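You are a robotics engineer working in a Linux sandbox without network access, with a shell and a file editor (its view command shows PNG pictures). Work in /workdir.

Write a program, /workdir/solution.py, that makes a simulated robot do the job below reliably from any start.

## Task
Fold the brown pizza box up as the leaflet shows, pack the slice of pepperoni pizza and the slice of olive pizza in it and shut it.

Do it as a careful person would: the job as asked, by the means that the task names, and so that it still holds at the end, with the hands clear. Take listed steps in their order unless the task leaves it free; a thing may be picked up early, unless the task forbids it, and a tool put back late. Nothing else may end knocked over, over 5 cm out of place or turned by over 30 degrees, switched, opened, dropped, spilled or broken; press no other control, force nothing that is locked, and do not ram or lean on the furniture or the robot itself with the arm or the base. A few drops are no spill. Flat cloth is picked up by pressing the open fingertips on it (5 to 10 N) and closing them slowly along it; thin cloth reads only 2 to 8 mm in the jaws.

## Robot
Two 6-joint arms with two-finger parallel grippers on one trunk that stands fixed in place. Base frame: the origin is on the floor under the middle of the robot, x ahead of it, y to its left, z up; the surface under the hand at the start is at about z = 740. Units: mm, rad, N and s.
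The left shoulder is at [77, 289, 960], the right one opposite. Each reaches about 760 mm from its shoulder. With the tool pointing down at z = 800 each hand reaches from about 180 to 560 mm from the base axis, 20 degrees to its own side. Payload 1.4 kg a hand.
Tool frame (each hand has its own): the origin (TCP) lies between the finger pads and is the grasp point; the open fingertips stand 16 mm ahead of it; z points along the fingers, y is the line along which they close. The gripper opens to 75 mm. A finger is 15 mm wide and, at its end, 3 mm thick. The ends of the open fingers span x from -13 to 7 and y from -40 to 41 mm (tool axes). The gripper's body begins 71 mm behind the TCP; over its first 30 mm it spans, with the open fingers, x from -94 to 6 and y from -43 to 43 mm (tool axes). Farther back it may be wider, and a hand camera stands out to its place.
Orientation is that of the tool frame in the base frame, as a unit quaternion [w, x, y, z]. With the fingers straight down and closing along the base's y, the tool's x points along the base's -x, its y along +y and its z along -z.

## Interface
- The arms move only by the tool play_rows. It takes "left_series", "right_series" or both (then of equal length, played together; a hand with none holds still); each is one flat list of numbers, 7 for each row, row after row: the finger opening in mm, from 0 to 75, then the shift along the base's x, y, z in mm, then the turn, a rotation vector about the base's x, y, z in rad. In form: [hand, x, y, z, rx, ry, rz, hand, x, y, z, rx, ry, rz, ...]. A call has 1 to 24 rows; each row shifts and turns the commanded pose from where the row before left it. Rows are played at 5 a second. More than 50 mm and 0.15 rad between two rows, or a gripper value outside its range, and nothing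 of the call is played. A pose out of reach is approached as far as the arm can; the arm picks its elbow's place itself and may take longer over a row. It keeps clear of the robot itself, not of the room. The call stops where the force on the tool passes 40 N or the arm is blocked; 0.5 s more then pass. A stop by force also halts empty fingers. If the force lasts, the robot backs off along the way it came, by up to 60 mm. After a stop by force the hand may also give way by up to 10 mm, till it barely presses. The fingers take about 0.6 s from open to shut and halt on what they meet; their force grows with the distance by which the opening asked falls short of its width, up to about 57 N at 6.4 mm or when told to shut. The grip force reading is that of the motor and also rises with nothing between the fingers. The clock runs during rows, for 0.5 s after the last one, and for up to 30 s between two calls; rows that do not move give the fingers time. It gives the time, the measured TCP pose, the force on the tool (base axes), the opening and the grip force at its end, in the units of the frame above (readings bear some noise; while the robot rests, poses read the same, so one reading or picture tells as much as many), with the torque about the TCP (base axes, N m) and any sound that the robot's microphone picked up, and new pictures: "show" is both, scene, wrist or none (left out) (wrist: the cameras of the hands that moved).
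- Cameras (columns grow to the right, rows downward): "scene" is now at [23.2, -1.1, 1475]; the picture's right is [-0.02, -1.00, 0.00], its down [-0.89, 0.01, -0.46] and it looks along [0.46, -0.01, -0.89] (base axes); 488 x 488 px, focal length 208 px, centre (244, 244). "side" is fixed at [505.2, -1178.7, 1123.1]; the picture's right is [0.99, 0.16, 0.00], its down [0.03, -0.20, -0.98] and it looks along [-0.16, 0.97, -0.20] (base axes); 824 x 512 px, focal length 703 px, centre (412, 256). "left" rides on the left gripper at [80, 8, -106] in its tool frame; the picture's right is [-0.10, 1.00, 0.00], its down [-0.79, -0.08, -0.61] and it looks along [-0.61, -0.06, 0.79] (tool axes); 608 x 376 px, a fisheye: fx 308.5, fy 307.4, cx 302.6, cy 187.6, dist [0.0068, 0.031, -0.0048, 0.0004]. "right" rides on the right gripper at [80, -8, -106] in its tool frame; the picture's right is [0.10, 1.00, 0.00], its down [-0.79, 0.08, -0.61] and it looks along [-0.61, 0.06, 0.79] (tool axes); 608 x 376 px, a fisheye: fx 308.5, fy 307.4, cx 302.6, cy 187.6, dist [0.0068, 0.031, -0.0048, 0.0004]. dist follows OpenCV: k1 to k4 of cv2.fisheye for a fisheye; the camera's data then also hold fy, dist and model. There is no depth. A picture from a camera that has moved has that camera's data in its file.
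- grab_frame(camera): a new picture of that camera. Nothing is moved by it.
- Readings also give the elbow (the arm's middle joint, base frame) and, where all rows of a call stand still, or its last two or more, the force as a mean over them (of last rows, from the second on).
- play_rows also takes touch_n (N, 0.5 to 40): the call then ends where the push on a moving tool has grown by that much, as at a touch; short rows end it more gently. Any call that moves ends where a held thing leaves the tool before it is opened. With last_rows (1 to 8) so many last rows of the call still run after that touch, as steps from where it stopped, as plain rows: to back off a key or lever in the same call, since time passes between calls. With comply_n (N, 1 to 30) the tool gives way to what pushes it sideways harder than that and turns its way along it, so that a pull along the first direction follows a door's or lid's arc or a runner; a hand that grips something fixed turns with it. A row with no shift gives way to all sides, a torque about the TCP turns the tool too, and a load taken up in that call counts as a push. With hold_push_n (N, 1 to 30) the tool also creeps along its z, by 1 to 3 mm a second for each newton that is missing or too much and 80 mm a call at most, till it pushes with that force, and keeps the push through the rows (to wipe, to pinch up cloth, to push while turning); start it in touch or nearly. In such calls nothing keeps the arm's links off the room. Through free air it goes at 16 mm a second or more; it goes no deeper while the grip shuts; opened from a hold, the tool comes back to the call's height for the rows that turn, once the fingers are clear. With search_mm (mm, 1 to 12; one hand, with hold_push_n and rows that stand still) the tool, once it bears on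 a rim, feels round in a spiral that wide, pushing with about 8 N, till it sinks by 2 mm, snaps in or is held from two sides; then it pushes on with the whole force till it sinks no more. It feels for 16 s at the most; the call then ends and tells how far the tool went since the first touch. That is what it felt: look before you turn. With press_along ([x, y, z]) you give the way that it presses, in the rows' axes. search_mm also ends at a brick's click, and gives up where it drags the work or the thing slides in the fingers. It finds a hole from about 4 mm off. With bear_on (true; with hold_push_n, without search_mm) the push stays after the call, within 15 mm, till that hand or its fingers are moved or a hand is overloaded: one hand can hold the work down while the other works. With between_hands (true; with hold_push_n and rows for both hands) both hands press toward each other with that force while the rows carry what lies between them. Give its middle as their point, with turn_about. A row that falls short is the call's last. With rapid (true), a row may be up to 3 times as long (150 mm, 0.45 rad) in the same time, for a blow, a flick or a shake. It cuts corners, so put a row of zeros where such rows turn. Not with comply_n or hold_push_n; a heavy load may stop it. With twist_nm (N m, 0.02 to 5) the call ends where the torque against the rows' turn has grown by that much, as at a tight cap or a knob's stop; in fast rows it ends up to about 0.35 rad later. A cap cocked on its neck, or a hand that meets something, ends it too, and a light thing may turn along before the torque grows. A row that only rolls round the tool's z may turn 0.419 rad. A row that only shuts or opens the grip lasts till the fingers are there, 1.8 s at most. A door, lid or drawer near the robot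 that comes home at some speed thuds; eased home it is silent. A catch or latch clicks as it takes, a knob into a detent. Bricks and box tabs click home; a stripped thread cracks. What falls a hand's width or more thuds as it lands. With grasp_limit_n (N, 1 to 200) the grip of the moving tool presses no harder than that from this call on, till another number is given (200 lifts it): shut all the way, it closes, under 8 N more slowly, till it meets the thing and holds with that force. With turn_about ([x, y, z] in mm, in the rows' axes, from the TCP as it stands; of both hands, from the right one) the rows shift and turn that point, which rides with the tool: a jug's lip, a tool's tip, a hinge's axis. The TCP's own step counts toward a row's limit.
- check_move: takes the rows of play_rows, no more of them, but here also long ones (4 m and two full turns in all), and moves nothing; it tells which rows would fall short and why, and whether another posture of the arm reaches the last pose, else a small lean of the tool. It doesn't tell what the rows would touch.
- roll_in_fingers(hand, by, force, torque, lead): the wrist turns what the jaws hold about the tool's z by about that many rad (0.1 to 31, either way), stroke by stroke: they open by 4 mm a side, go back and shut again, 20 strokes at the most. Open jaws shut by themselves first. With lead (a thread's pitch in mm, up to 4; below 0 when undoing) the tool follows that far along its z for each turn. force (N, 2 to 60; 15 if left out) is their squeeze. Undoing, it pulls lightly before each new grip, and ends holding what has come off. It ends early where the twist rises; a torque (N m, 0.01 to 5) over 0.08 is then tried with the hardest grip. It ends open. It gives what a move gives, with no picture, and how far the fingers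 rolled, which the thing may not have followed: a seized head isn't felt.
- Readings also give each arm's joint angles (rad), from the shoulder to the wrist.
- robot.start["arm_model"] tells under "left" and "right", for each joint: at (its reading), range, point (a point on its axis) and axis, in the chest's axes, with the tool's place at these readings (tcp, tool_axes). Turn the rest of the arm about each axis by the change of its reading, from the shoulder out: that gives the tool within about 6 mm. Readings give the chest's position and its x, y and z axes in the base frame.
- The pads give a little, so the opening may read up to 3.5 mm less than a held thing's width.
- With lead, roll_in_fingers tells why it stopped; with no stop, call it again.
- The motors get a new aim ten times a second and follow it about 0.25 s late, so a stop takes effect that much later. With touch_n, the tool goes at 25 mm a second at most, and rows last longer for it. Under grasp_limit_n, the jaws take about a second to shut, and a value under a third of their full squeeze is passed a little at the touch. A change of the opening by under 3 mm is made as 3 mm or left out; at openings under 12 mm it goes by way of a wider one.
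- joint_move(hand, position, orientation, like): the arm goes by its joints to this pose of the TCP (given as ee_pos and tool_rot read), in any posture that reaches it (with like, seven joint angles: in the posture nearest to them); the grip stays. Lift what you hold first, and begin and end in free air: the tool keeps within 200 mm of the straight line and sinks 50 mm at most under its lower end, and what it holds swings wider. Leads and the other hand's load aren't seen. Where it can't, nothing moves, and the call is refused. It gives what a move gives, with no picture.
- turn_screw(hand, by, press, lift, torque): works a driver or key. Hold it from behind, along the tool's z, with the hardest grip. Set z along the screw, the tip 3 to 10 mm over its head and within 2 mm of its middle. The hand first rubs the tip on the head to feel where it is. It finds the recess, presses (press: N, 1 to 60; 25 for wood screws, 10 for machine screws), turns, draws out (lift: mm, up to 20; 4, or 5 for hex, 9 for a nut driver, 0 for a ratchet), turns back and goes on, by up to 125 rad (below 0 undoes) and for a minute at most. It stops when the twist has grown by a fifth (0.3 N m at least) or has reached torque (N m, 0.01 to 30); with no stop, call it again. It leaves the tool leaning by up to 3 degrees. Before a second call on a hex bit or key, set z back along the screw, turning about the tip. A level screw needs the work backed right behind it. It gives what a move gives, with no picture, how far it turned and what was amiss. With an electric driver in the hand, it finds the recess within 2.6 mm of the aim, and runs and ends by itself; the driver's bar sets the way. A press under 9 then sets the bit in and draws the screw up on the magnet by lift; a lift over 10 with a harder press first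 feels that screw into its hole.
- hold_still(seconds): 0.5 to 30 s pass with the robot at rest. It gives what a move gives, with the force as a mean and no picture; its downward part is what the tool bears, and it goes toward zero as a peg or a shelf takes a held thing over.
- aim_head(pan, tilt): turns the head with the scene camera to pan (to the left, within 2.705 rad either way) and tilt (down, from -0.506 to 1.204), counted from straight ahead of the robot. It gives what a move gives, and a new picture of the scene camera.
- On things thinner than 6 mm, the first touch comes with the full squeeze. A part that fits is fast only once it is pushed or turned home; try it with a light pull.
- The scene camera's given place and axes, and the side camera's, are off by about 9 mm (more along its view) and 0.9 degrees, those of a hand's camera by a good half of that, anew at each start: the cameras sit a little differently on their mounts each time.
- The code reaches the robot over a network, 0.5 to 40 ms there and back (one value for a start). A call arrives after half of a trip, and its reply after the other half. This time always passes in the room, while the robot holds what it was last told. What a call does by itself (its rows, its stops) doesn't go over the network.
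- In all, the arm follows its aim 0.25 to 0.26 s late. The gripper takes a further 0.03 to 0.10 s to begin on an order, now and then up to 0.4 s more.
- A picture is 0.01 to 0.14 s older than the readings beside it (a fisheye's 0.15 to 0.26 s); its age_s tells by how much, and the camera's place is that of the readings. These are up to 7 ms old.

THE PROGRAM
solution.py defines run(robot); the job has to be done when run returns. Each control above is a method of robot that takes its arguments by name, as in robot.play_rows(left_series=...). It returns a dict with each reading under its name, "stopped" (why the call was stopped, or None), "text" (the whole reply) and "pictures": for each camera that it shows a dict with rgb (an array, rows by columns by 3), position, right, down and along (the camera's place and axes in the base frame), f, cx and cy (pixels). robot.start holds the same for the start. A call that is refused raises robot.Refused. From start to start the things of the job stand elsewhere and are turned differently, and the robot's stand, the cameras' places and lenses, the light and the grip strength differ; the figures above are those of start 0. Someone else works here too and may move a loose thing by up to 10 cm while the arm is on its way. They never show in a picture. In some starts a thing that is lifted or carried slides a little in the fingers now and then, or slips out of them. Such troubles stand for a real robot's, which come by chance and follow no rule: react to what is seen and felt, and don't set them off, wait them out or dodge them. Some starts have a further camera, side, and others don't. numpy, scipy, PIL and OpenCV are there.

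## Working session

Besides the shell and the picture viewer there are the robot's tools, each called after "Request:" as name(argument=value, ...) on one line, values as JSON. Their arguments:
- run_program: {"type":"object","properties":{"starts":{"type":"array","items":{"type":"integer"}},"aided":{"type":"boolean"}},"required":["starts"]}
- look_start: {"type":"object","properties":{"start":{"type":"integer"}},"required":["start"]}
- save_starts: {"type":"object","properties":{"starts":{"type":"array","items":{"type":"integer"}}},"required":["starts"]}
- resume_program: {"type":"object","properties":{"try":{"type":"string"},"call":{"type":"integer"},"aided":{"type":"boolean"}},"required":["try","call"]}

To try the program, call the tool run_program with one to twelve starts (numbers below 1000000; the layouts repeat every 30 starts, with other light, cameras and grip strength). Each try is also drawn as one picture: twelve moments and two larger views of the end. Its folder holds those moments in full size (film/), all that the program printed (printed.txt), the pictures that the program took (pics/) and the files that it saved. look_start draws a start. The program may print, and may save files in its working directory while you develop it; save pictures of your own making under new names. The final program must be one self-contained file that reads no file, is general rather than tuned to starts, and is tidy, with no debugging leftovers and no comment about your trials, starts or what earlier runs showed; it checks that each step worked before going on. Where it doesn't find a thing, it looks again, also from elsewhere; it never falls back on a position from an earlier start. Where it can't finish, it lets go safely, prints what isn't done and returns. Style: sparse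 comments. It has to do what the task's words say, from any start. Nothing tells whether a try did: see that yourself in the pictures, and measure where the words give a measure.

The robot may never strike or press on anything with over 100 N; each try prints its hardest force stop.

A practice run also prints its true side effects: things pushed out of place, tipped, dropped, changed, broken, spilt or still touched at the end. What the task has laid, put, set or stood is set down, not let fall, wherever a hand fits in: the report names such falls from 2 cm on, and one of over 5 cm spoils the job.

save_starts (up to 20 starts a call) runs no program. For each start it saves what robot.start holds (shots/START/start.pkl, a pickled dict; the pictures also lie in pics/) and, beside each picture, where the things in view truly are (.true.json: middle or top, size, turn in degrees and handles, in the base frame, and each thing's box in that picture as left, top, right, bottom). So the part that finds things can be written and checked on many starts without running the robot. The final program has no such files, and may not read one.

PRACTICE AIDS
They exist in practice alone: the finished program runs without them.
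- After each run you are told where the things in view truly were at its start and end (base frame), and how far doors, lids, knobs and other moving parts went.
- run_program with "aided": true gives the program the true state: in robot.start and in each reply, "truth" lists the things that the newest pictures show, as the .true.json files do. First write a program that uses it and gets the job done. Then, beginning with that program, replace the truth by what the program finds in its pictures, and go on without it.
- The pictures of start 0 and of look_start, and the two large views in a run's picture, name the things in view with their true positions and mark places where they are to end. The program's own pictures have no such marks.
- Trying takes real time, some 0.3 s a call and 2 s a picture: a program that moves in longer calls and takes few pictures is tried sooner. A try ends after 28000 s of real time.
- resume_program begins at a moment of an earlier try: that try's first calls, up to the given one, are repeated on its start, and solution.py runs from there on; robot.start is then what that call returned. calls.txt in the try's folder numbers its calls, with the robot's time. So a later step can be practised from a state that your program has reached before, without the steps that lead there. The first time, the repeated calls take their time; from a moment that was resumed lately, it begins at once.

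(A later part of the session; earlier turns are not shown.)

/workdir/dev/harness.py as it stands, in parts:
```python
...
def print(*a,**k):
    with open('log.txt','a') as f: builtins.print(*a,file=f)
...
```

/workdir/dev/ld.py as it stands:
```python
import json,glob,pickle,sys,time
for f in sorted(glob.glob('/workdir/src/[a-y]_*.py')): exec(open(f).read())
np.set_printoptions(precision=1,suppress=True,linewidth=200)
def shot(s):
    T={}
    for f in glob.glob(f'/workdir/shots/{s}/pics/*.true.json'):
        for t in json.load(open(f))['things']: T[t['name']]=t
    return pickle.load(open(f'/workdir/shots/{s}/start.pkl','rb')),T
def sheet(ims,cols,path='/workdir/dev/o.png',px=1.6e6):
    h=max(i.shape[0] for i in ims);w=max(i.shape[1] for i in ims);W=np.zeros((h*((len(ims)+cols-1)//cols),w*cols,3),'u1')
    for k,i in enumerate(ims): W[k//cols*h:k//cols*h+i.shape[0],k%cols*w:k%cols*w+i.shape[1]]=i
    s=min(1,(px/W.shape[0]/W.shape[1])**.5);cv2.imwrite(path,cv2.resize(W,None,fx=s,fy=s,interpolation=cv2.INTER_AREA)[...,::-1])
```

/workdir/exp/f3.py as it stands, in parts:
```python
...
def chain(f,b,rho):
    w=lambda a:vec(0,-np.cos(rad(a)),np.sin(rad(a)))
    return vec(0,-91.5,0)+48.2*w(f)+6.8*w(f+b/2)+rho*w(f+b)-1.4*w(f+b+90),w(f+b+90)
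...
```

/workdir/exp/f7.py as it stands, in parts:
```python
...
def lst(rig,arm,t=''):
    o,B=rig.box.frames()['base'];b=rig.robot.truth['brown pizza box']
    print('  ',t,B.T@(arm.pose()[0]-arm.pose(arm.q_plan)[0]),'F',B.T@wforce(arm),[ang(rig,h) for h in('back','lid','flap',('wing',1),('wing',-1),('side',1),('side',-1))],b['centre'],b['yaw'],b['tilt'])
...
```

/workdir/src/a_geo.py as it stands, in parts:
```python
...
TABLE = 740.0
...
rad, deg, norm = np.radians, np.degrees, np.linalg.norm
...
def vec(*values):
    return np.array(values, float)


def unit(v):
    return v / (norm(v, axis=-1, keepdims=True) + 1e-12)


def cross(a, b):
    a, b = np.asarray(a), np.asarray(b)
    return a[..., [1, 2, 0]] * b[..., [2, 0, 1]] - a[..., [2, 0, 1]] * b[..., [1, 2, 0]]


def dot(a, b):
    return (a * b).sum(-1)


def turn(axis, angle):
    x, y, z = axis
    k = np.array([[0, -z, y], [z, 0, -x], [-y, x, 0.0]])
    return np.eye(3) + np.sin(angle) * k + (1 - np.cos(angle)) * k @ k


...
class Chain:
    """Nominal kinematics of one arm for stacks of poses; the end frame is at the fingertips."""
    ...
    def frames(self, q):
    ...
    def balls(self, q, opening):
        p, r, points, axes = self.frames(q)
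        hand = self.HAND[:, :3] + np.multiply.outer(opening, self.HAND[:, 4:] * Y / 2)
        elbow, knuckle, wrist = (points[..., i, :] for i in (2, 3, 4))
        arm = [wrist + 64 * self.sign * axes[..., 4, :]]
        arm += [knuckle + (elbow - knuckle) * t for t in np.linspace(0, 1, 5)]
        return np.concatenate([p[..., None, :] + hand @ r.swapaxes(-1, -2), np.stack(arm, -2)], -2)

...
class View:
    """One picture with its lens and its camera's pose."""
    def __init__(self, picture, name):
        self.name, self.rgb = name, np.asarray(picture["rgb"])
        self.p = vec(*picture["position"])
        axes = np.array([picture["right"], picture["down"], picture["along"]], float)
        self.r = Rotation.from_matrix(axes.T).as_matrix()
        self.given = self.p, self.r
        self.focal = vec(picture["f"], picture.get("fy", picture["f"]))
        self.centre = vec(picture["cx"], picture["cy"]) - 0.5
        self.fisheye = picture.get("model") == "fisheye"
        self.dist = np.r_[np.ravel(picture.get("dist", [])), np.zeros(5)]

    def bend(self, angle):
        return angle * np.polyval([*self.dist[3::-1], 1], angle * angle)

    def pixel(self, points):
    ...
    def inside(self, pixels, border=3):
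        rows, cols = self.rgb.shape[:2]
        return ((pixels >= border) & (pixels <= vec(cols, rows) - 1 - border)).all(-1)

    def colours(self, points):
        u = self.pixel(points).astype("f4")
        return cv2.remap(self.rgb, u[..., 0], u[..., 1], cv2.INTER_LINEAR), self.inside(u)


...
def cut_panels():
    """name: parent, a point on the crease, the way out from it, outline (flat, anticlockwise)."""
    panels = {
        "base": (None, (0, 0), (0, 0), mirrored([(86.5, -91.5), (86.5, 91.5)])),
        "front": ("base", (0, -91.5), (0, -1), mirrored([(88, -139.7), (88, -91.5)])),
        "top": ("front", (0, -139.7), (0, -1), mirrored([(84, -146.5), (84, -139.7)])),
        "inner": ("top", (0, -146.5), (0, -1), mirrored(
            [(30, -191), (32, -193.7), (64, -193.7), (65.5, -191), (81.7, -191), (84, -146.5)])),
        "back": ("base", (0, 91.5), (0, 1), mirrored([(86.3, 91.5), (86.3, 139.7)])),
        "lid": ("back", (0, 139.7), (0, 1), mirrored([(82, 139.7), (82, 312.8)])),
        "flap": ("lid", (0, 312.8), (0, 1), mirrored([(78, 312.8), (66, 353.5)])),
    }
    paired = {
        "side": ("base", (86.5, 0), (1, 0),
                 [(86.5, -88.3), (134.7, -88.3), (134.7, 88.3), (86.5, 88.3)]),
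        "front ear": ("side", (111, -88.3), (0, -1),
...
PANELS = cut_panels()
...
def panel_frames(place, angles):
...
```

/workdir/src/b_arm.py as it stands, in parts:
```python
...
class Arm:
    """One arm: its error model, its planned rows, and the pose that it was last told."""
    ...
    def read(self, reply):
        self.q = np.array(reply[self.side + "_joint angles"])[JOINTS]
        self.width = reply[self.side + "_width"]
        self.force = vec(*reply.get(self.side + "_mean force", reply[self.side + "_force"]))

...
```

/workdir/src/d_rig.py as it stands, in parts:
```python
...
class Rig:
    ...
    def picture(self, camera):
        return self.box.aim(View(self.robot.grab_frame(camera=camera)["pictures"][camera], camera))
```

View /workdir/dev/o.png

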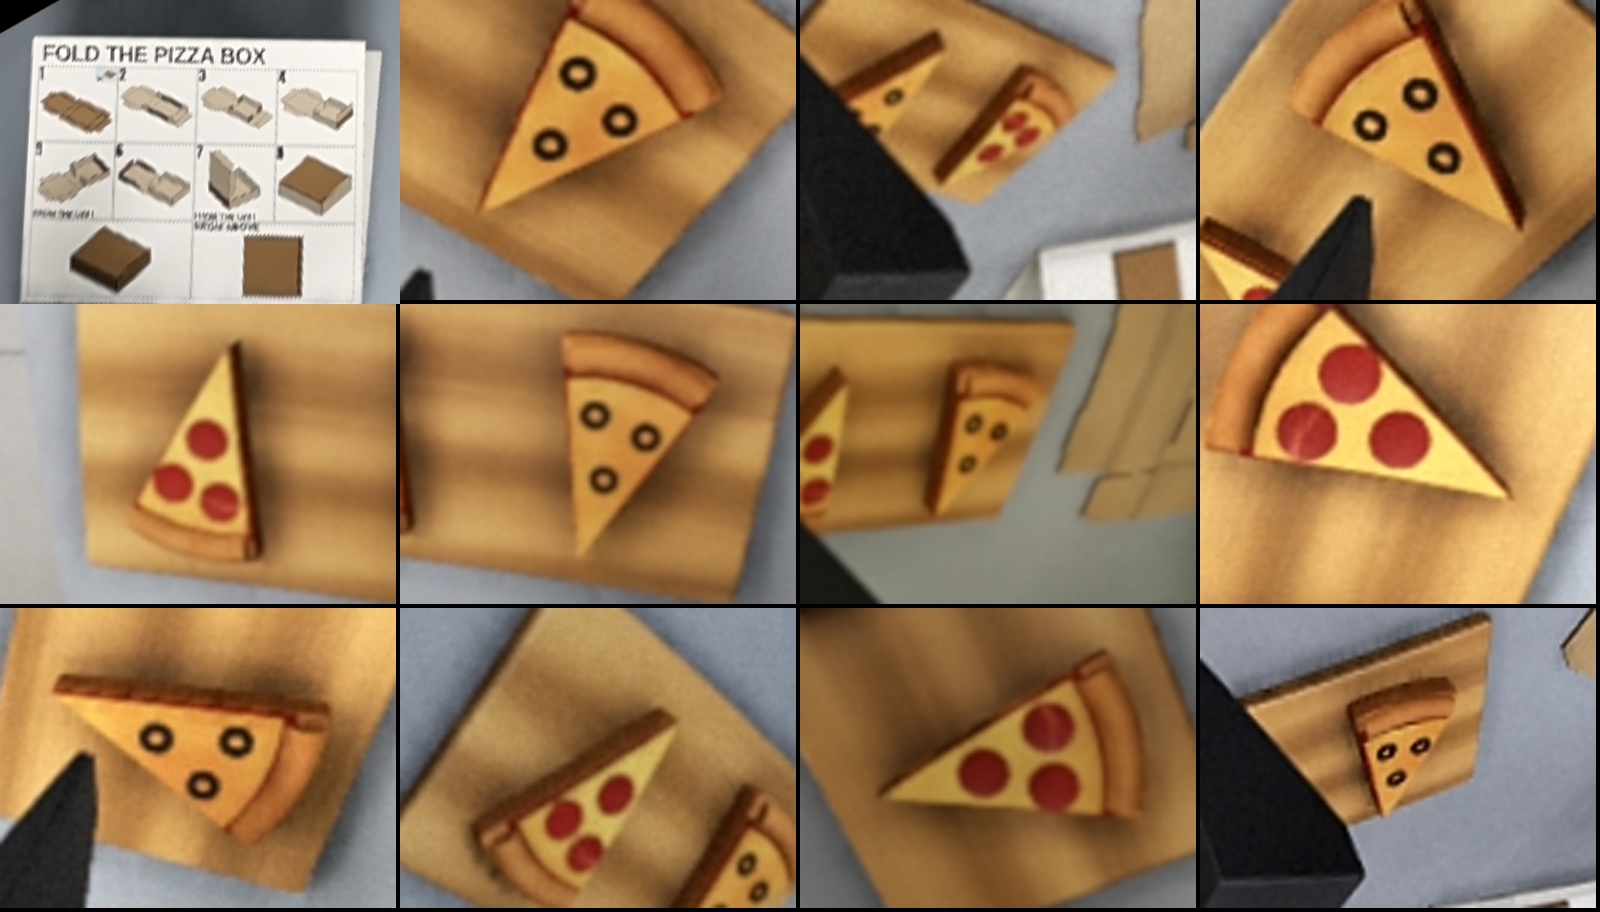

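```bash
cd /workdir && cat > /tmp/a.py <<'E'
exec(open('/workdir/dev/ld.py').read())
ims=[]
for n in('slice of pepperoni pizza','slice of olive pizza'):
    C=[]
    for s in range(30):
        d,T=shot(s);v=View(d['pictures']['right'],'right')
        c=vec(*T[n]['centre']);u=v.pixel(c)
        if v.inside(u,45) and (u[1]<170 or abs(u[0]-300)>170): C.append((norm(c-v.p),s,v,c,T[n]['yaw']))
    for _,s,v,c,yaw in sorted(C)[:4]:
        a,b=np.meshgrid(np.arange(-60,60,1/3),np.arange(75,-75,-1/3));P=c+np.stack([a,b,0*a+3],-1)@turn(Z,rad(yaw)).T
        I=v.colours(P)[0].copy()
        m=(I[...,1]<.45*np.median(I[...,1])).astype('u1');m=cv2.morphologyEx(m,cv2.MORPH_CLOSE,np.ones((5,5)))
        k,lab,st,ce=cv2.connectedComponentsWithStats(m);print(n[9:12],s,[(round(x/3-60,1),round(75-y/3,1),int(t[2]/3)) for (x,y),t in zip(ce.tolist(),st) if 300<t[4]<3500 and abs(t[2]-t[3])<10])
        I[::30,::3]=0;I[::3,::30]=0;ims.append(I)
sheet(ims,4)
E
python3 /tmp/a.py
```

```text
pep 7 [(-6.0, 30.0, 16), (5.1, 3.5, 17)]
pep 12 [(-13.7, 18.0, 16), (-1.2, -8.0, 15)]
pep 0 [(1.7, 26.0, 15), (13.7, 1.1, 17)]
pep 9 [(-9.3, 19.7, 14), (12.9, 16.6, 15), (1.7, -6.2, 15)]
oli 25 [(4.1, 11.4, 12), (26.1, 9.1, 12), (16.4, -14.0, 12)]
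oli 0 [(-26.6, 15.1, 10), (-5.2, 13.8, 10), (-14.7, -9.4, 10)]
oli 3 [(0.0, 15.2, 11), (21.8, 12.6, 11), (11.6, -10.8, 11)]
oli 12 [(-7.1, 21.0, 11), (15.6, 18.9, 11), (5.6, -5.1, 12)]
```

View /workdir/dev/o.png

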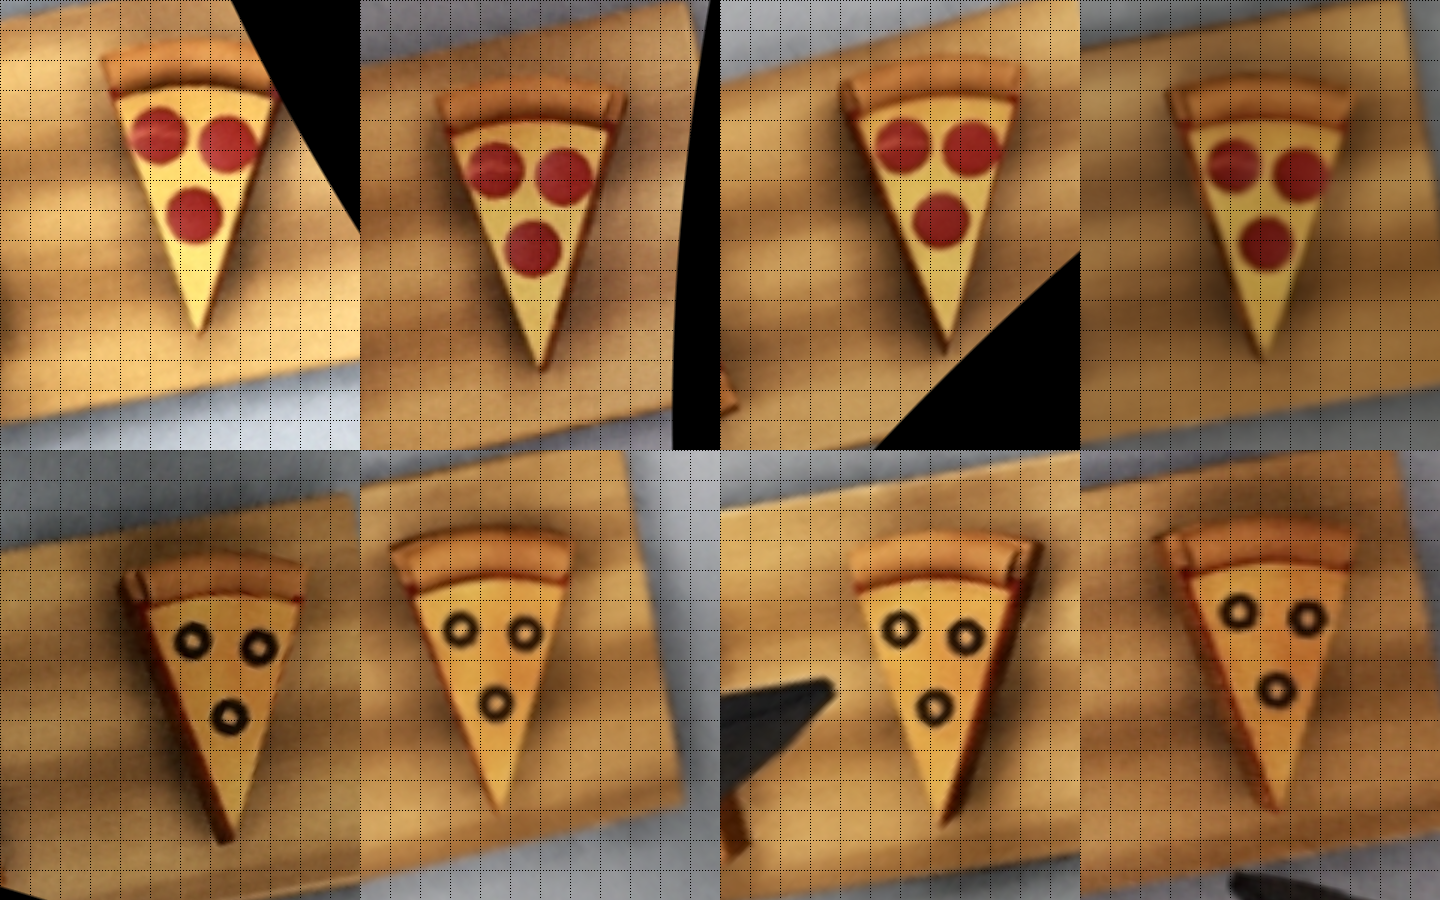

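```bash
cd /workdir && cat > src/c_find.py <<'E'
BOARD = vec(70, 120, 12)
SHEET = vec(135, 210, 265)
SLICE_TOP, SLICE_LENGTH, SLICE_TAPER = 12.0, 99.0, rad(18.5)
TOPPINGS = np.array([[0, -9, 0], [-11.5, 16.5, 0], [10.5, 14.5, 0]])


def grid(*axes):
    return np.stack(np.meshgrid(*axes, indexing="ij"), -1).reshape(-1, len(axes)).astype(float)


def placed(places, points):
    """Points of a thing in the base frame, for stacked places (x, y, turn) on the table."""
    x, y, angle = (np.asarray(places)[..., i, None] for i in range(3))
    c, s, (u, v, w) = np.cos(angle), np.sin(angle), points.T
    return np.stack([x + c * u - s * v, y + s * u + c * v, TABLE + w + 0 * x], -1)


def best_place(score, seeds, spread):
    """Climb from the best seeds to the place of the highest score."""
    random = np.random.default_rng(0)
    marks = np.concatenate([score(part) for part in np.array_split(seeds, len(seeds) // 1000 + 1)])
    places = seeds[np.argsort(-marks)[:16]]
    for share in 0.62 ** np.arange(8):
        strays = np.r_[np.zeros((1, 3)), random.normal(0, share, (40, 3)) * spread]
        tried = places[:, None] + strays
        marks = score(tried)
        keep = np.argsort(-marks.max(1))[:len(places) * 2 // 3 + 1]
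        places = tried[keep, marks[keep].argmax(1)]
    return places[0], marks.max()


def contrast(view, image, inner, outer):
    """A score of places: how much more the image holds at the inner points than at the outer."""
    def mean(places, points):
        return view.pick(image, placed(places, points)).mean(-1)

    return lambda places: (mean(places, inner) - mean(places, outer)) / 2


def brownness(view):
    """1 for card and wood, -1 for other things, 0 where it is too dark to tell."""
    red, blue = view.smooth[..., 0], view.smooth[..., 2]
    warm = (red - blue) / (red + blue + 10)
    plain = np.percentile(warm[red > 60], 20)
    brown = np.clip((warm - plain - 0.15) / 0.06, -1, 1)
    return np.where((red > 60) | (brown > 0.9), brown, 0) * view.free


def find_box(view, folds, near=None):
    """The box's place; near an earlier one, if that is given."""
    eye = view.p if near is None else (view.p - vec(*near[:2], 0)) @ turn(Z, near[2])
    shadow = np.zeros((200, 200), "u1")
    for name, (p, r) in panel_frames(np.zeros(3), folds).items():
        rays = p + PANELS[name][3] @ r.T - eye
        corners = eye + rays * (TABLE - eye[2]) / rays[:, 2:]
        cv2.fillPoly(shadow, [np.int32(np.round(corners[:, :2] / 5 + 100))], 1)
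    depth = cv2.blur(shadow.astype("f4"), (11, 11))
    inner, outer = (np.c_[np.argwhere(band)[::13, ::-1] * 5.0 - 500, np.zeros(-(-band.sum() // 13))]
                    for band in ((shadow > 0) & (depth < 0.99), (shadow == 0) & (depth > 0.01)))
    if near is None:
        seeds = grid(np.arange(175, 700, 30), np.arange(-500, 550, 30), rad(np.arange(-180, 180, 10)))
    else:
        seeds = near + grid(*[np.arange(-160, 161, 20)] * 2, rad(np.arange(-42, 43, 7)))
    return best_place(contrast(view, brownness(view), inner, outer), seeds, vec(12, 12, 0.07))


def find_board(view, frames):
    brown = brownness(view)
    for name, (p, r) in frames.items():
        view.paint(brown, p + PANELS[name][3] @ r.T, 0)
    spots = grid(np.arange(-77, 78, 14), np.arange(-127.5, 128, 15), BOARD[2:])
    depth = (BOARD - np.abs(spots))[:, :2].min(1)
    score = contrast(view, brown, spots[(depth > 0) & (depth < 25)], spots[depth < 0])
    seeds = grid(np.arange(175, 800, 25), np.arange(-550, 550, 25), rad(np.arange(0, 180, 18)))
    return best_place(score, seeds, vec(10, 10, 0.12))


def find_leaflet(views):
    """The middle of the foot of the white sheet that leans beyond the work."""
    rim = np.array([[t, side, 0, side] for t in np.linspace(0.05, 0.9, 7) for side in (-1, 1)]
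                   + [[0, t, -1, 0] for t in np.linspace(-0.95, 0.95, 16)]
                   + [[1, t, 1, 0] for t in np.linspace(-0.9, 0.9, 6)])
    plane = np.array([SHEET * vec(1, 0, 1), SHEET * Y])
    spots, out = rim[:, :2] @ plane, rim[:, 2:] @ unit(plane)
    whites = [np.where(view.free & (brownness(view) < 0), np.log(view.smooth.min(2) + 10), np.nan)
              for view in views]

    def score(places):
        total = 0
        for view, white in zip(views, whites):
            for width in (5, 14):
                inner, outer = (view.pick(white, placed(places, spots + side * width * out), np.nan)
                                for side in (-1, 1))
                total += np.nan_to_num(np.clip((inner - outer) / 0.2, -0.3, 1)).mean(-1) / 2
        return total

    seeds = grid(np.arange(400, 900, 20), np.arange(-400, 600, 40), rad(np.arange(-48, 49, 6)))
    return best_place(score, seeds, vec(10, 20, 0.05))


def find_table_edge(views, middle, out, least):
    """The first long straight edge that lies at least so far out from a point: a point, a normal."""
    reach, found = np.arange(least, least + 260, 3.0), []
    for angle in rad(np.arange(-12, 12.1, 1)):
        normal = turn(Z, angle) @ out
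        lines = (middle + reach[:, None, None] * normal
                 + np.linspace(-300, 300, 60)[:, None] * cross(Z, normal))
        steps = []
        for view in views:
            light = np.where(view.free & (brownness(view) < 0.5), np.log(view.smooth[..., 2] + 10), np.nan)
            inner = view.pick(light, lines - 6 * normal, np.nan)
            outer = view.pick(np.where(view.free, np.log(view.smooth[..., 2] + 10), np.nan),
                              lines + 6 * normal, np.nan)
            steps.append(np.abs(inner - outer))
        steps = np.hstack(steps)
        share = (steps > 0.12).sum(1) / (np.isfinite(steps).sum(1) + 6)
        found += [(far - 60 * mark, far, angle) for far, mark in zip(reach, share) if mark > 0.45]
    _, far, angle = min(found, default=(0, least, 0))
    normal = turn(Z, angle) @ out
    return middle + far * normal, normal


def slice_pattern(kind):
    """Points on a slice's top, and how light its cheese, crust and toppings are there."""
    spots = grid(np.arange(-33, 34, 2.2), np.arange(-48, 50, 2.2), [0])
    tipped = spots + Y * SLICE_LENGTH / 2
    radius = norm(tipped, axis=1)
    beyond = np.abs(tipped[:, 0]) * np.cos(SLICE_TAPER) - tipped[:, 1] * np.sin(SLICE_TAPER)
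    nearest = norm(spots[:, None] - TOPPINGS, axis=2).min(1)
    topping = nearest < 9.5 if kind == "pepperoni" else np.abs(nearest - 4.4) < 2
    light = np.where(topping, -1.3, np.interp(radius, [81, 83, 86, 89], [0, -0.9, -0.8, -0.35]))
    keep = (beyond < -1) & (radius < 95)
    return spots[keep], unit(light[keep] - light[keep].mean())


def find_slice(view, kind, floor, middle, span):
    """The place of a slice that lies on a floor of that height, and how well it matches."""
    spots, pattern = slice_pattern(kind)
    spots = spots + Z * (floor + SLICE_TOP)
    green = np.log(view.smooth[..., 1] + 10)
    steps = np.arange(-span, span, 2.0)
    ground = grid(middle[0] + steps, middle[1] + steps, [TABLE + floor + SLICE_TOP])
    flat = view.pick(np.where(view.free, green, 0), ground).reshape(len(steps), -1)
    dark = cv2.morphologyEx(flat, cv2.MORPH_BLACKHAT, np.ones((15, 15), "u1"))
    dark = gaussian_filter(dark, 2.5)
    peaks = np.where(dark == cv2.dilate(dark, np.ones((7, 7), "u1")), dark, 0).ravel()
    seeds = [[*(ground[i] - turn(Z, angle) @ TOPPINGS[0])[:2], angle]
             for i in np.argsort(-peaks)[:40] for angle in rad(np.arange(-180, 180, 10))]

    def score(places):
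        seen = view.pick(green, placed(places, spots))
        seen = seen - seen.mean(-1, keepdims=True)
        return seen @ pattern / np.sqrt(dot(seen, seen) + 0.01 * len(spots))

    return best_place(score, np.array(seeds), vec(2, 2, 0.08))
E
python3 - <<'E'
import re
p='/workdir/src/a_geo.py';s=open(p).read()
s=s.replace('''        self.dist = np.r_[np.ravel(picture.get("dist", [])), np.zeros(5)]
''','''        self.dist = np.r_[np.ravel(picture.get("dist", [])), np.zeros(5)]
        self.smooth = cv2.GaussianBlur(self.rgb.astype("f4"), (0, 0), 0.7)
        self.free = np.ones(self.rgb.shape[:2], "u1")
''')
s=s.replace('''    def colours(self, points):''','''    def pick(self, image, points, outside=0.0):
        pixels = self.pixel(points)
        inside = self.inside(pixels, 0)
        index = np.round(pixels * inside[..., None]).astype(int)
        return np.where(inside, image[index[..., 1], index[..., 0]], outside)

    def paint(self, image, points, value):
        if ((points - self.p) @ self.r[:, 2]).min() > 0:
            cv2.fillConvexPoly(image, cv2.convexHull(np.int32(self.pixel(points) + 0.5)), value)

    def colours(self, points):''')
s=s.replace("[(30, -191), (32, -193.7), (64, -193.7), (65.5, -191), (81.7, -191), (84, -146.5)]","[(30, -191), (32, -193.7), (64, -193.7), (65.5, -191), (81.7, -191), (84, -146.5)]")
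open(p,'w').write(s)
E
cat > dev/t5.py <<'E'
exec(open('/workdir/dev/ld.py').read())
SPH=unit(grid([-1,0,1],[-1,0,1],[-1,0,1]))
ims=[];W={}
for s in range(30):
    d,T=shot(s);v=View(d['pictures']['scene'],'scene');t0=time.time()
    for side in('left','right'):
        a=Arm(d,side);b=a.balls(a.q);pts=b[:,None]+SPH*(Chain.RADII[:,None,None]+8);J=a.chain.frames(a.q)[2]
        v.paint(v.free,pts[:-5].reshape(-1,3),0);v.paint(v.free,pts[-5:].reshape(-1,3),0);v.paint(v.free,(J[1:3,None]+SPH*48).reshape(-1,3),0)
    pl,m=find_box(v,np.zeros(14));b=T['brown pizza box'];e=pl[:2]-b['centre'][:2]
    F=panel_frames(pl,np.zeros(14));bo,mb=find_board(v,F);le,ml=find_leaflet([v])
    C=np.vstack([p+PANELS[n][3]@r.T for n,(p,r) in F.items()]);mid=vec(*pl[:2],740)
    E=[find_table_edge([v],mid,o,((C-mid)@o).max()-10) for o in(-X,Y)]
    S=[T['slice of %s pizza'%k] for k in('pepperoni','olive')];bt=(vec(*S[0]['centre'])+S[1]['centre'])[:2]/2
    print(s,e,round(deg(pl[2])-b['yaw'],1),round(m,2),'board',bo[:2]-bt-e,round((deg(bo[2])-S[0]['yaw']-100+90)%180-90),round(mb,2),'leaf',le[:2],round(deg(le[2])),round(ml,2),'edge',round(E[0][0][0]),round(E[1][0][1]),round(time.time()-t0,1))
    I=v.rgb.copy();I[v.free==0]//=2;ln=lambda P,c:cv2.polylines(I,[np.int32(v.pixel(P))],True,c,2)
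    for n,(p,r) in F.items(): ln(p+PANELS[n][3]@r.T,(255,255,0))
    ln(placed(bo,BOARD*np.array([[1,1,1],[1,-1,1],[-1,-1,1],[-1,1,1]])),(0,255,0));ln(placed(le,SHEET*np.array([[0,1,0],[0,-1,0],[1,-1,1],[1,1,1]])),(255,0,0))
    for p,n in E: ln(np.array([p+cross(Z,n)*300,p-cross(Z,n)*300]),(0,0,255))
    cv2.putText(I,str(s),(3,30),0,1,(255,0,0),2);ims.append(I)
    W[s]=dict(box=vec(*b['centre'][:2],rad(b['yaw'])),board=vec(*bt,rad(S[0]['yaw']+100)),leaflet=le-vec(*e,0),edges=[(p-vec(*e,0),n) for p,n in E],slices=[vec(*t['centre'][:2],rad(t['yaw'])) for t in S])
pickle.dump(W,open('/workdir/dev/worlds.pkl','wb'));sheet(ims,6,px=2.4e6)
E
python3 dev/t5.py
```

```text
0 [-14.7   7. ] -0.6 0.39 board [-6. -5.] 1 0.89 leaf [817.9 -65.5] -4 0.25 edge -116 483 1.0
1 [8.2 5.9] -0.3 0.49 board [-1.5 -2.7] 0 1.0 leaf [676.4 270.8] 7 0.87 edge -30 504 1.0
2 [ 0.3 -5.4] 0.4 0.87 board [-3.4  6.3] 0 1.0 leaf [675.2 300.7] 6 0.93 edge 321 535 1.0
3 [-6.  -9.6] -1.3 0.56 board [-28.7   3.9] -3 0.48 leaf [851.6 231.8] -49 0.28 edge 184 569 1.0
4 [0.9 1.9] -0.7 0.51 board [53.4 49.8] -85 0.46 leaf [625.9 -15.3] 15 0.49 edge 194 432 1.0
5 [18.4  9.7] 0.3 0.87 board [-8.2  9.3] -2 0.62 leaf [669.3  40.6] -22 0.87 edge 261 420 1.0
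6 [-8.1 -3.5] -0.4 0.55 board [-2.6 -2.1] 1 1.0 leaf [629.6 233.4] -1 0.81 edge 153 756 1.0
7 [-14.5  14.3] 1.2 0.56 board [-5.8  7.9] 1 0.53 leaf [591.1  68.4] -5 0.57 edge 167 439 1.0
8 [-22.3   4.2] -0.5 0.51 board [3.8 3.5] 0 1.0 leaf [533.4 280.1] -5 0.84 edge -128 794 1.0
9 [10.2 -6.3] -0.9 0.52 board [-9.  -5.3] 1 0.9 leaf [ 849.  -199.9] -5 0.29 edge -92 506 1.0
10 [14. 20.] -1.2 0.58 board [-0.7  1. ] -1 1.0 leaf [719.7 246.5] 2 0.84 edge 236 525 1.0
11 [-2.   3.6] -0.3 0.69 board [-5.4  5.9] 1 1.0 leaf [585.3 237.7] -10 0.66 edge 183 539 1.0
12 [8.6 7.3] 1.1 0.5 board [-0.3 -3. ] 0 0.67 leaf [ 642.8 -129.6] 15 0.26 edge -92 505 1.0
13 [ 7.9 10.4] 1.3 0.51 board [-0.2 -4.5] 0 1.0 leaf [589.3 179.1] 0 0.66 edge 202 754 1.0
14 [-24.9  41.6] 0.3 0.8 board [ 7.8 -1.9] -1 0.8 leaf [635.2 322. ] 5 0.8 edge 186 698 1.0
15 [-7.6  2.7] 0.8 0.63 board [-3.2 -2.2] -1 1.0 leaf [541.1 408.4] 11 0.4 edge 182 607 1.0
16 [-9.5 12.2] -0.3 0.86 board [ 2.2 -2.7] 1 1.0 leaf [696.3 276.6] 6 0.9 edge 166 560 1.0
17 [8.8 4.8] 0.8 0.48 board [-9.7 -2. ] -1 1.0 leaf [ 839.9 -238.2] -1 0.45 edge 186 537 0.9
18 [-11.9   3.1] -1.4 0.96 board [ 2.3 -5.4] -1 1.0 leaf [639.7 263.5] -1 0.8 edge 277 614 1.1
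19 [11.1 20.8] -0.5 0.92 board [-5.3 -5.4] 0 1.0 leaf [690.9 312.4] -2 0.9 edge 299 688 1.0
20 [-14.6   3.5] 0.5 0.64 board [0.  2.8] 2 1.0 leaf [597.2 331.5] -1 0.93 edge 180 620 1.0
21 [ 4.7 27.7] -0.1 0.92 board [-2.7 -2.7] 0 1.0 leaf [692.2 313.1] -4 0.89 edge 247 779 1.0
22 [-2.7  2.1] -0.6 0.54 board [-1.1 -8. ] 0 0.32 leaf [616.6 169.8] 17 0.66 edge 197 675 1.0
23 [  7.  173.5] -178.8 0.44 board [ -22.  -163.4] -2 1.0 leaf [611.2 343.1] -13 0.56 edge 183 549 1.1
24 [-26.8   5.6] 1.2 0.56 board [ 4.8 -6.5] 1 1.0 leaf [551.6 282.2] 11 0.54 edge 158 555 1.0
25 [-6.   6.1] -0.1 0.56 board [-3.4  5.4] 4 0.55 leaf [635. 209.] -7 0.75 edge 187 696 1.1
26 [ 3.2 -6.7] 0.3 0.49 board [-5.9 -7. ] -1 1.0 leaf [593.6 164.3] -2 0.63 edge 220 730 1.0
27 [2.2 1.3] 0.1 0.48 board [-5.   5.9] 0 1.0 leaf [656.1 178.7] 13 0.85 edge 199 466 1.0
28 [-9.8 -6.6] -0.3 0.78 board [2.3 3.4] 0 1.0 leaf [667.4 213.8] 4 0.88 edge 157 569 1.0
29 [ 6.5 -3.7] 1.4 0.82 board [-2.8  4. ] 1 0.66 leaf [632.1 203.6] -9 0.9 edge 165 441 1.0
```

View /workdir/dev/o.png

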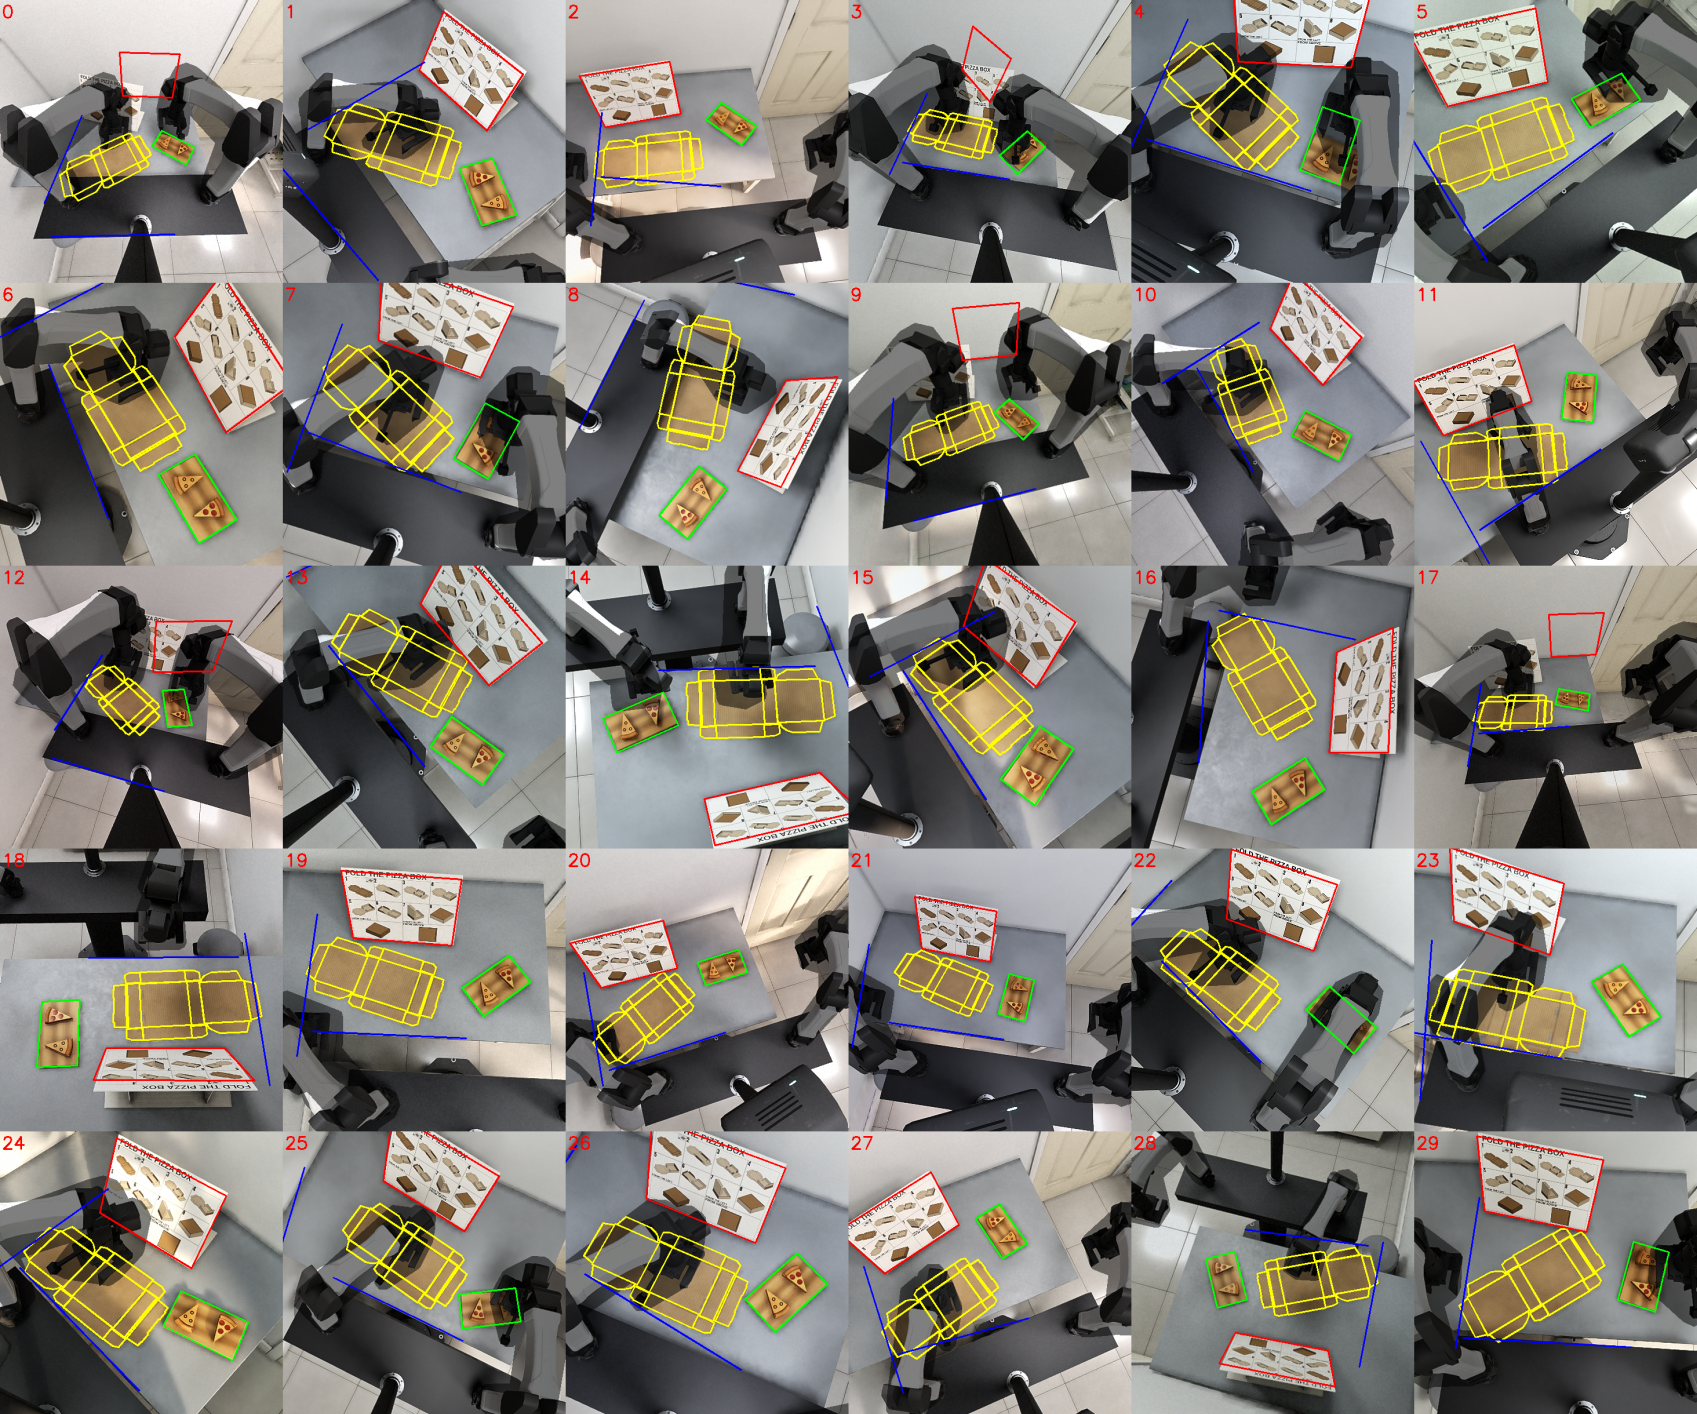

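```bash
cd /workdir && grep -v "pin \[" runs/058_start22/log.txt | cut -c1-170 | tail -26; cut -c1-150 runs/060_start22/log.txt | grep -v "^   L" | tail -24; cut -c1-150 runs/045_start22/log.txt | tail -22 | head -16
```

```text
   under [-0.   1.  -1.2] F [ 0.7 -1.2 -1.3] [None, -0.8, 54.4, 93.7, 91.5, 89.5, 89.2] [397.0, 73.0, 755.0] -2.0 8
T 491 815s : box [397.0, 74.0, 742.0] -2.0 t0 front=90 top=91 inner=90 back? lid=8 flap=56 s+=90 fe+=90 be+? w+=94 s-=89 fe-=90 be-=89 w-=92
    [ 2.7  1.7 -4. ] F [-0.4 -0.8  1. ] [None, 7.6, 55.7, 93.7, 91.5, 89.5, 89.2] [397.0, 74.0, 742.0] -2.0 0
   15 [2.2 0.4 1.9] F [ 0.2 -1.   1.1] [None, 9.4, 55.5, 93.7, 91.5, 89.5, 89.3] [397.0, 74.0, 743.0] -2.0 1
   30 [2.4 0.7 0.7] F [-0.3 -1.4  1.5] [None, 13.6, 54.6, 93.7, 91.5, 89.5, 89.3] [397.0, 74.0, 744.0] -2.0 1
   45 [ 2.3 -2.6  2.9] F [-1.3 -1.  -1. ] [None, 14.5, 54.6, 93.7, 91.5, 89.5, 89.3] [397.0, 74.0, 743.0] -2.0 1
   60 [ 1.8 -4.4  2.9] F [-0.7 -0.7 -1.5] [None, 13.6, 54.5, 93.7, 91.5, 89.5, 89.3] [397.0, 74.0, 743.0] -2.0 1
   75 [ 0.4 -4.7 -0. ] F [ 0.1 -0.   0.1] [None, 12.0, 54.5, 93.7, 91.5, 89.5, 89.3] [397.0, 74.0, 743.0] -2.0 1
   90 [ 0.6 -4.4 -0.7] F [-0.1 -0.9 -2.6] [None, 11.3, 54.5, 93.7, 91.5, 89.5, 89.3] [397.0, 74.0, 743.0] -2.0 1
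   10 [-0.2 -3.6  1.9] F [ 1.1 -0.9  1. ] [90.5, 10.4, 54.5, 93.7, 91.5, 89.5, 89.3] [397.0, 74.0, 742.0] -2.0 0
   20 [ 1.5 -2.1  4.2] F [ 0.3 -3.3 -4.6] [90.5, 19.6, 54.4, 93.7, 91.5, 89.5, 89.3] [397.0, 74.0, 742.0] -2.0 0
  [500] the right forearm leant on something, up to 5 N 
   30 [ 2.  17.   1.6] F [ 0.3 -8.9 -9.3] [90.5, 19.9, 52.9, 93.7, 91.5, 89.5, 89.3] [397.0, 74.0, 741.0] -2.0 0
T 503 826s : box [397.0, 74.0, 741.0] -2.0 t0 front=90 top=91 inner=90 back=90 lid=20 flap=53 s+=90 fe+=90 be+=90 w+=94 s-=89 fe-=90 be-=90 w-=92
  [504] the right forearm leant on something, up to 4 N 
SAVED back call 504
T 505 826s : box [397.0, 74.0, 741.0] -2.0 t0 front=90 top=91 inner? back=90 lid=20 flap=53 s+=90 fe+? be+=90 w+=94 s-=89 fe-=90 be-=90 w-=92
  [506] the right forearm leant on something, up to 6 N 
   rolled [-4.2 -6.8 -7. ] F [0.6 1.7 2.9] [90.5, 23.3, 42.1, 93.7, 91.4, 89.5, 89.3] [409.0, 61.0, 742.0] -7.0 0
   38 [ 1.4 -0.7  2. ] F [ 1.  -1.2  0.9] [90.5, 33.9, 42.1, 93.7, 91.4, 89.5, 89.3] [406.0, 66.0, 742.0] -6.0 0
   46 [ 1.5 -0.9  1.5] F [ 0.1 -2.4 -3.5] [90.5, 42.8, 42.1, 93.7, 91.4, 89.5, 89.3] [407.0, 66.0, 741.0] -6.0 0
   54 [ 0.7 -0.4  2.7] F [ 0.4 -2.9 -4.7] [90.5, 50.6, 42.1, 93.7, 91.4, 89.5, 89.3] [407.0, 66.0, 741.0] -6.0 0
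   60 [-0.  -0.6  3.6] F [ 0.5 -2.8 -5.1] [90.5, 56.5, 42.1, 93.7, 91.4, 89.5, 89.3] [407.0, 66.0, 741.0] -6.0 0
   alone [ 0.2 -0.7  3.6] F [ 0.4 -2.7 -5.1] [90.5, 56.5, 42.1, 93.7, 91.4, 89.5, 89.3] [407.0, 66.0, 741.0] -6.0 0
T 514 835s : box [407.0, 66.0, 741.0] -6.0 t0 front=89 top=90 inner=90 back=90 lid=56 flap=42 s+=90 fe+? be+=90 w+=94 s-=89 fe-=90 be-=90 w-=91
SAVED l60 call 515
T 516 836s : box [407.0, 66.0, 741.0] -6.0 t0 front=89 top=90 inner=90 back=90 lid=56 flap=42 s+=90 fe+? be+=90 w+=94 s-=89 fe-=90 be-=90 w-=91
   (56.5, 50.1) [-0.4 -1.1 -0.7] F [ 0.4  2.  -3.8] [90.5, 56.9, 47.7, 93.7, 91.4, 89.5, 89.3] [407.0, 65.0, 741.0] -6.0 0
   (57.5, 58) [-0.4 -0.3  0.3] F [ 0.5  1.6 -3. ] [90.5, 57.5, 55.0, 93.7, 91.4, 89.5, 89.3] [407.0, 65.0, 741.0] -6.0 0
   (59.5, 68) [-0.  -0.4 -0.1] F [ 0.7  1.5 -2.2] [90.5, 60.2, 58.9, 93.7, 91.4, 89.5, 89.3] [407.0, 68.0, 741.0] -6.0 0
   backstop [3.1 1.7 0.4] F [ 0.4 -2.5 -2.3] [90.5, 60.0, 59.5, 93.7, 91.4, 89.5, 89.3] [408.0, 68.0, 741.0] -6.0 0
   (64, 80) [-3.7  0.3  0.5] F [0.7 1.3 0.1] [90.5, 64.1, 71.8, 93.7, 91.4, 89.5, 89.3] [406.0, 67.0, 742.0] -7.0 0
   R [-1.5 -0.3 -2. ] F [ 1.5  1.6 -0.6] [90.5, 64.6, 75.3, 93.6, 91.4, 89.5, 89.3] [407.0, 67.0, 741.0] -7.0 0
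   (68, 92) [0.1 1.4 1.6] F [ 0.2  4.  -2. ] [90.5, 67.2, 88.4, 93.6, 91.4, 89.5, 89.3] [408.0, 66.0, 742.0] -6.0 0
   R [0.1 1.4 1.6] F [ 0.2  4.  -2. ] [90.5, 67.2, 88.4, 93.6, 91.4, 89.5, 89.3] [408.0, 66.0, 742.0] -6.0 0
   (72, 104) [2.6 2.8 4.4] F [ 0.5  6.3 -3.4] [90.4, 70.2, 104.7, 93.6, 91.4, 89.5, 89.3] [409.0, 65.0, 742.0] -5.0 0
   R [-0.2  0.4 -0.8] F [-0.3  5.  -3.9] [90.4, 71.9, 104.1, 93.6, 91.4, 89.5, 89.3] [407.0, 65.0, 741.0] -6.0 0
   (76, 104) [-0.8  4.2  6.2] F [0.8 3.6 0.8] [90.3, 73.8, 106.8, 93.6, 91.4, 89.5, 89.3] [407.0, 65.0, 741.0] -6.0 0
   R [-1.3  2.1 -1.4] F [ 0.7  2.3 -1.1] [90.4, 76.4, 105.3, 93.6, 91.4, 89.4, 89.3] [407.0, 65.0, 741.0] -6.0 0
   (79, 101) [-2.1  4.5  5.4] F [0.7 2.9 0.8] [90.2, 77.3, 105.3, 93.6, 91.4, 89.4, 89.3] [407.0, 65.0, 741.0] -6.0 0
   R [-1.4  2.  -0.6] F [ 0.8  1.9 -1.6] [90.3, 79.5, 103.5, 93.6, 91.4, 89.4, 89.3] [407.0, 65.0, 742.0] -6.0 0
T 542 864s : box [407.0, 65.0, 742.0] -6.0 t0 front=89 top=90 inner=90 back=90 lid=80 flap=104 s+=89 fe+? be+=90 w+=94 s-=89 fe-=90 be-=90 w-=91
SAVED tucked call 543
  [544 stopped] stopped in row 5 (right hand): the held thing left the tool; the commanded pose is now the meas of [8, 8] [420.9, 166.8, 794.9] [397.9
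   let go [1.2 0.6 3.5] F [-0.2 -1.6  2.8] [86.3, 82.2, 90.8, 93.6, 91.4, 89.4, 89.3] [407.0, 61.0, 741.0] -6.0 0
   pressed [-2.4 -6.2 -7.5] F [-0.   1.  -9.7] [87.6, 94.7, 85.1, 93.2, 91.0, 89.6, 89.6] [407.0, 61.0, 741.0] -6.0 0
T 550 874s : box [407.0, 61.0, 742.0] -6.0 t0 front=89 top=90 inner=90 back=88 lid=95 flap=85 s+=90 fe+? be+? w+=93 s-=90 fe-=90 be-=89 w-=91
   later [0.3 0.2 4.5] F [-0.1 -0.9  2.4] [87.5, 94.7, 85.0, None, 91.0, 89.6, 89.6] [407.0, 61.0, 742.0] -6.0 0
SAVED shut call 552
SAVED pinch call 267
T 272 444s lifted: box [376.0, 127.0, 753.0] 0.0 t6 flap? s+=82 fe+=78 be+=87 w+? s-=84 fe-=80 be-=89
{'name': 'brown pizza box inner wall', 'centre': [377.0, -43.0, 752.0], 'handles': [[377.0, -59.0, 752.0]], 'moves': 'turns', 'axis': [-1.0, 0.0, 0.1]
    [-2.5 -1.8 -1.6] w 0.0 F [-0.2 -0.9 -0.3] [0.3, -0.0, 0.0, 82.2, 83.6, 77.9, 80.3] [377.0, 127.0, 753.0] 6
T 281 454s : box [377.0, 127.0, 753.0] 0.0 t6 flap? s+=82 fe+=78 be+=87 w+? s-=84 fe-=80 be-=89
   under [ 0.3 -1.7  0.8] w 0.0 F [ 1.4  4.8 -5. ] [1.2, -0.0, 0.0, 82.2, 83.2, 77.8, 80.3] [377.0, 129.0, 752.0] 6
   down [-0.5  1.5  3.1] w 0.0 F [0.4 2.9 0.2] [8.4, 4.4, 3.7, 82.2, 89.5, 77.8, 80.3] [374.0, 132.0, 741.0] 0
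T 284 458s : box [374.0, 132.0, 741.0] 1.0 t0 front=8 top=4 inner=4 flap? s+=82 fe+=78 be+=87 w+? s-=90 fe-=80 be-=89
   10 [-1.8 -4.1  1.5] w 0.0 F [ 1.1  7.2 -4.2] [8.6, 6.0, 5.2, 82.2, 89.6, 77.8, 80.3] [374.0, 132.0, 741.0] 0
   30 [-0.8 -3.6  3.2] w 0.0 F [ 0.9  6.3 -4.2] [21.2, 14.2, 12.7, 82.2, 89.0, 77.8, 80.7] [374.0, 132.0, 741.0] 0
   50 [0.9 1.3 4.7] w 0.0 F [ 0.2  3.2 -2.9] [48.5, 12.0, 8.3, 80.9, 89.3, 79.2, 86.5] [374.0, 132.0, 741.0] 0
   70 [1.1 1.9 3.8] w 0.0 F [-0.1  3.2 -4. ] [68.5, 10.9, 7.3, 78.7, 89.3, 84.0, 88.1] [374.0, 132.0, 741.0] 0
   90 [0.6 2.2 2.9] w 0.0 F [ 0.   2.9 -4.1] [89.0, 9.7, 6.4, 78.5, 89.4, 89.4, 89.5] [374.0, 132.0, 741.0] 0
T 291 465s up: box [374.0, 132.0, 741.0] 1.0 t0 front=89 top=10 inner=6 flap? s+=78 fe+=89 be+=87 w+? s-=89 fe-=90 be-=89
SAVED up call 292
   15 [-1.3  2.1  2.6] w 0.0 F [ 0.8  5.4 -4.4] [90.6, 14.5, 9.8, 78.5, 89.4, 92.2, 90.1] [374.0, 132.0, 741.0] 0
```

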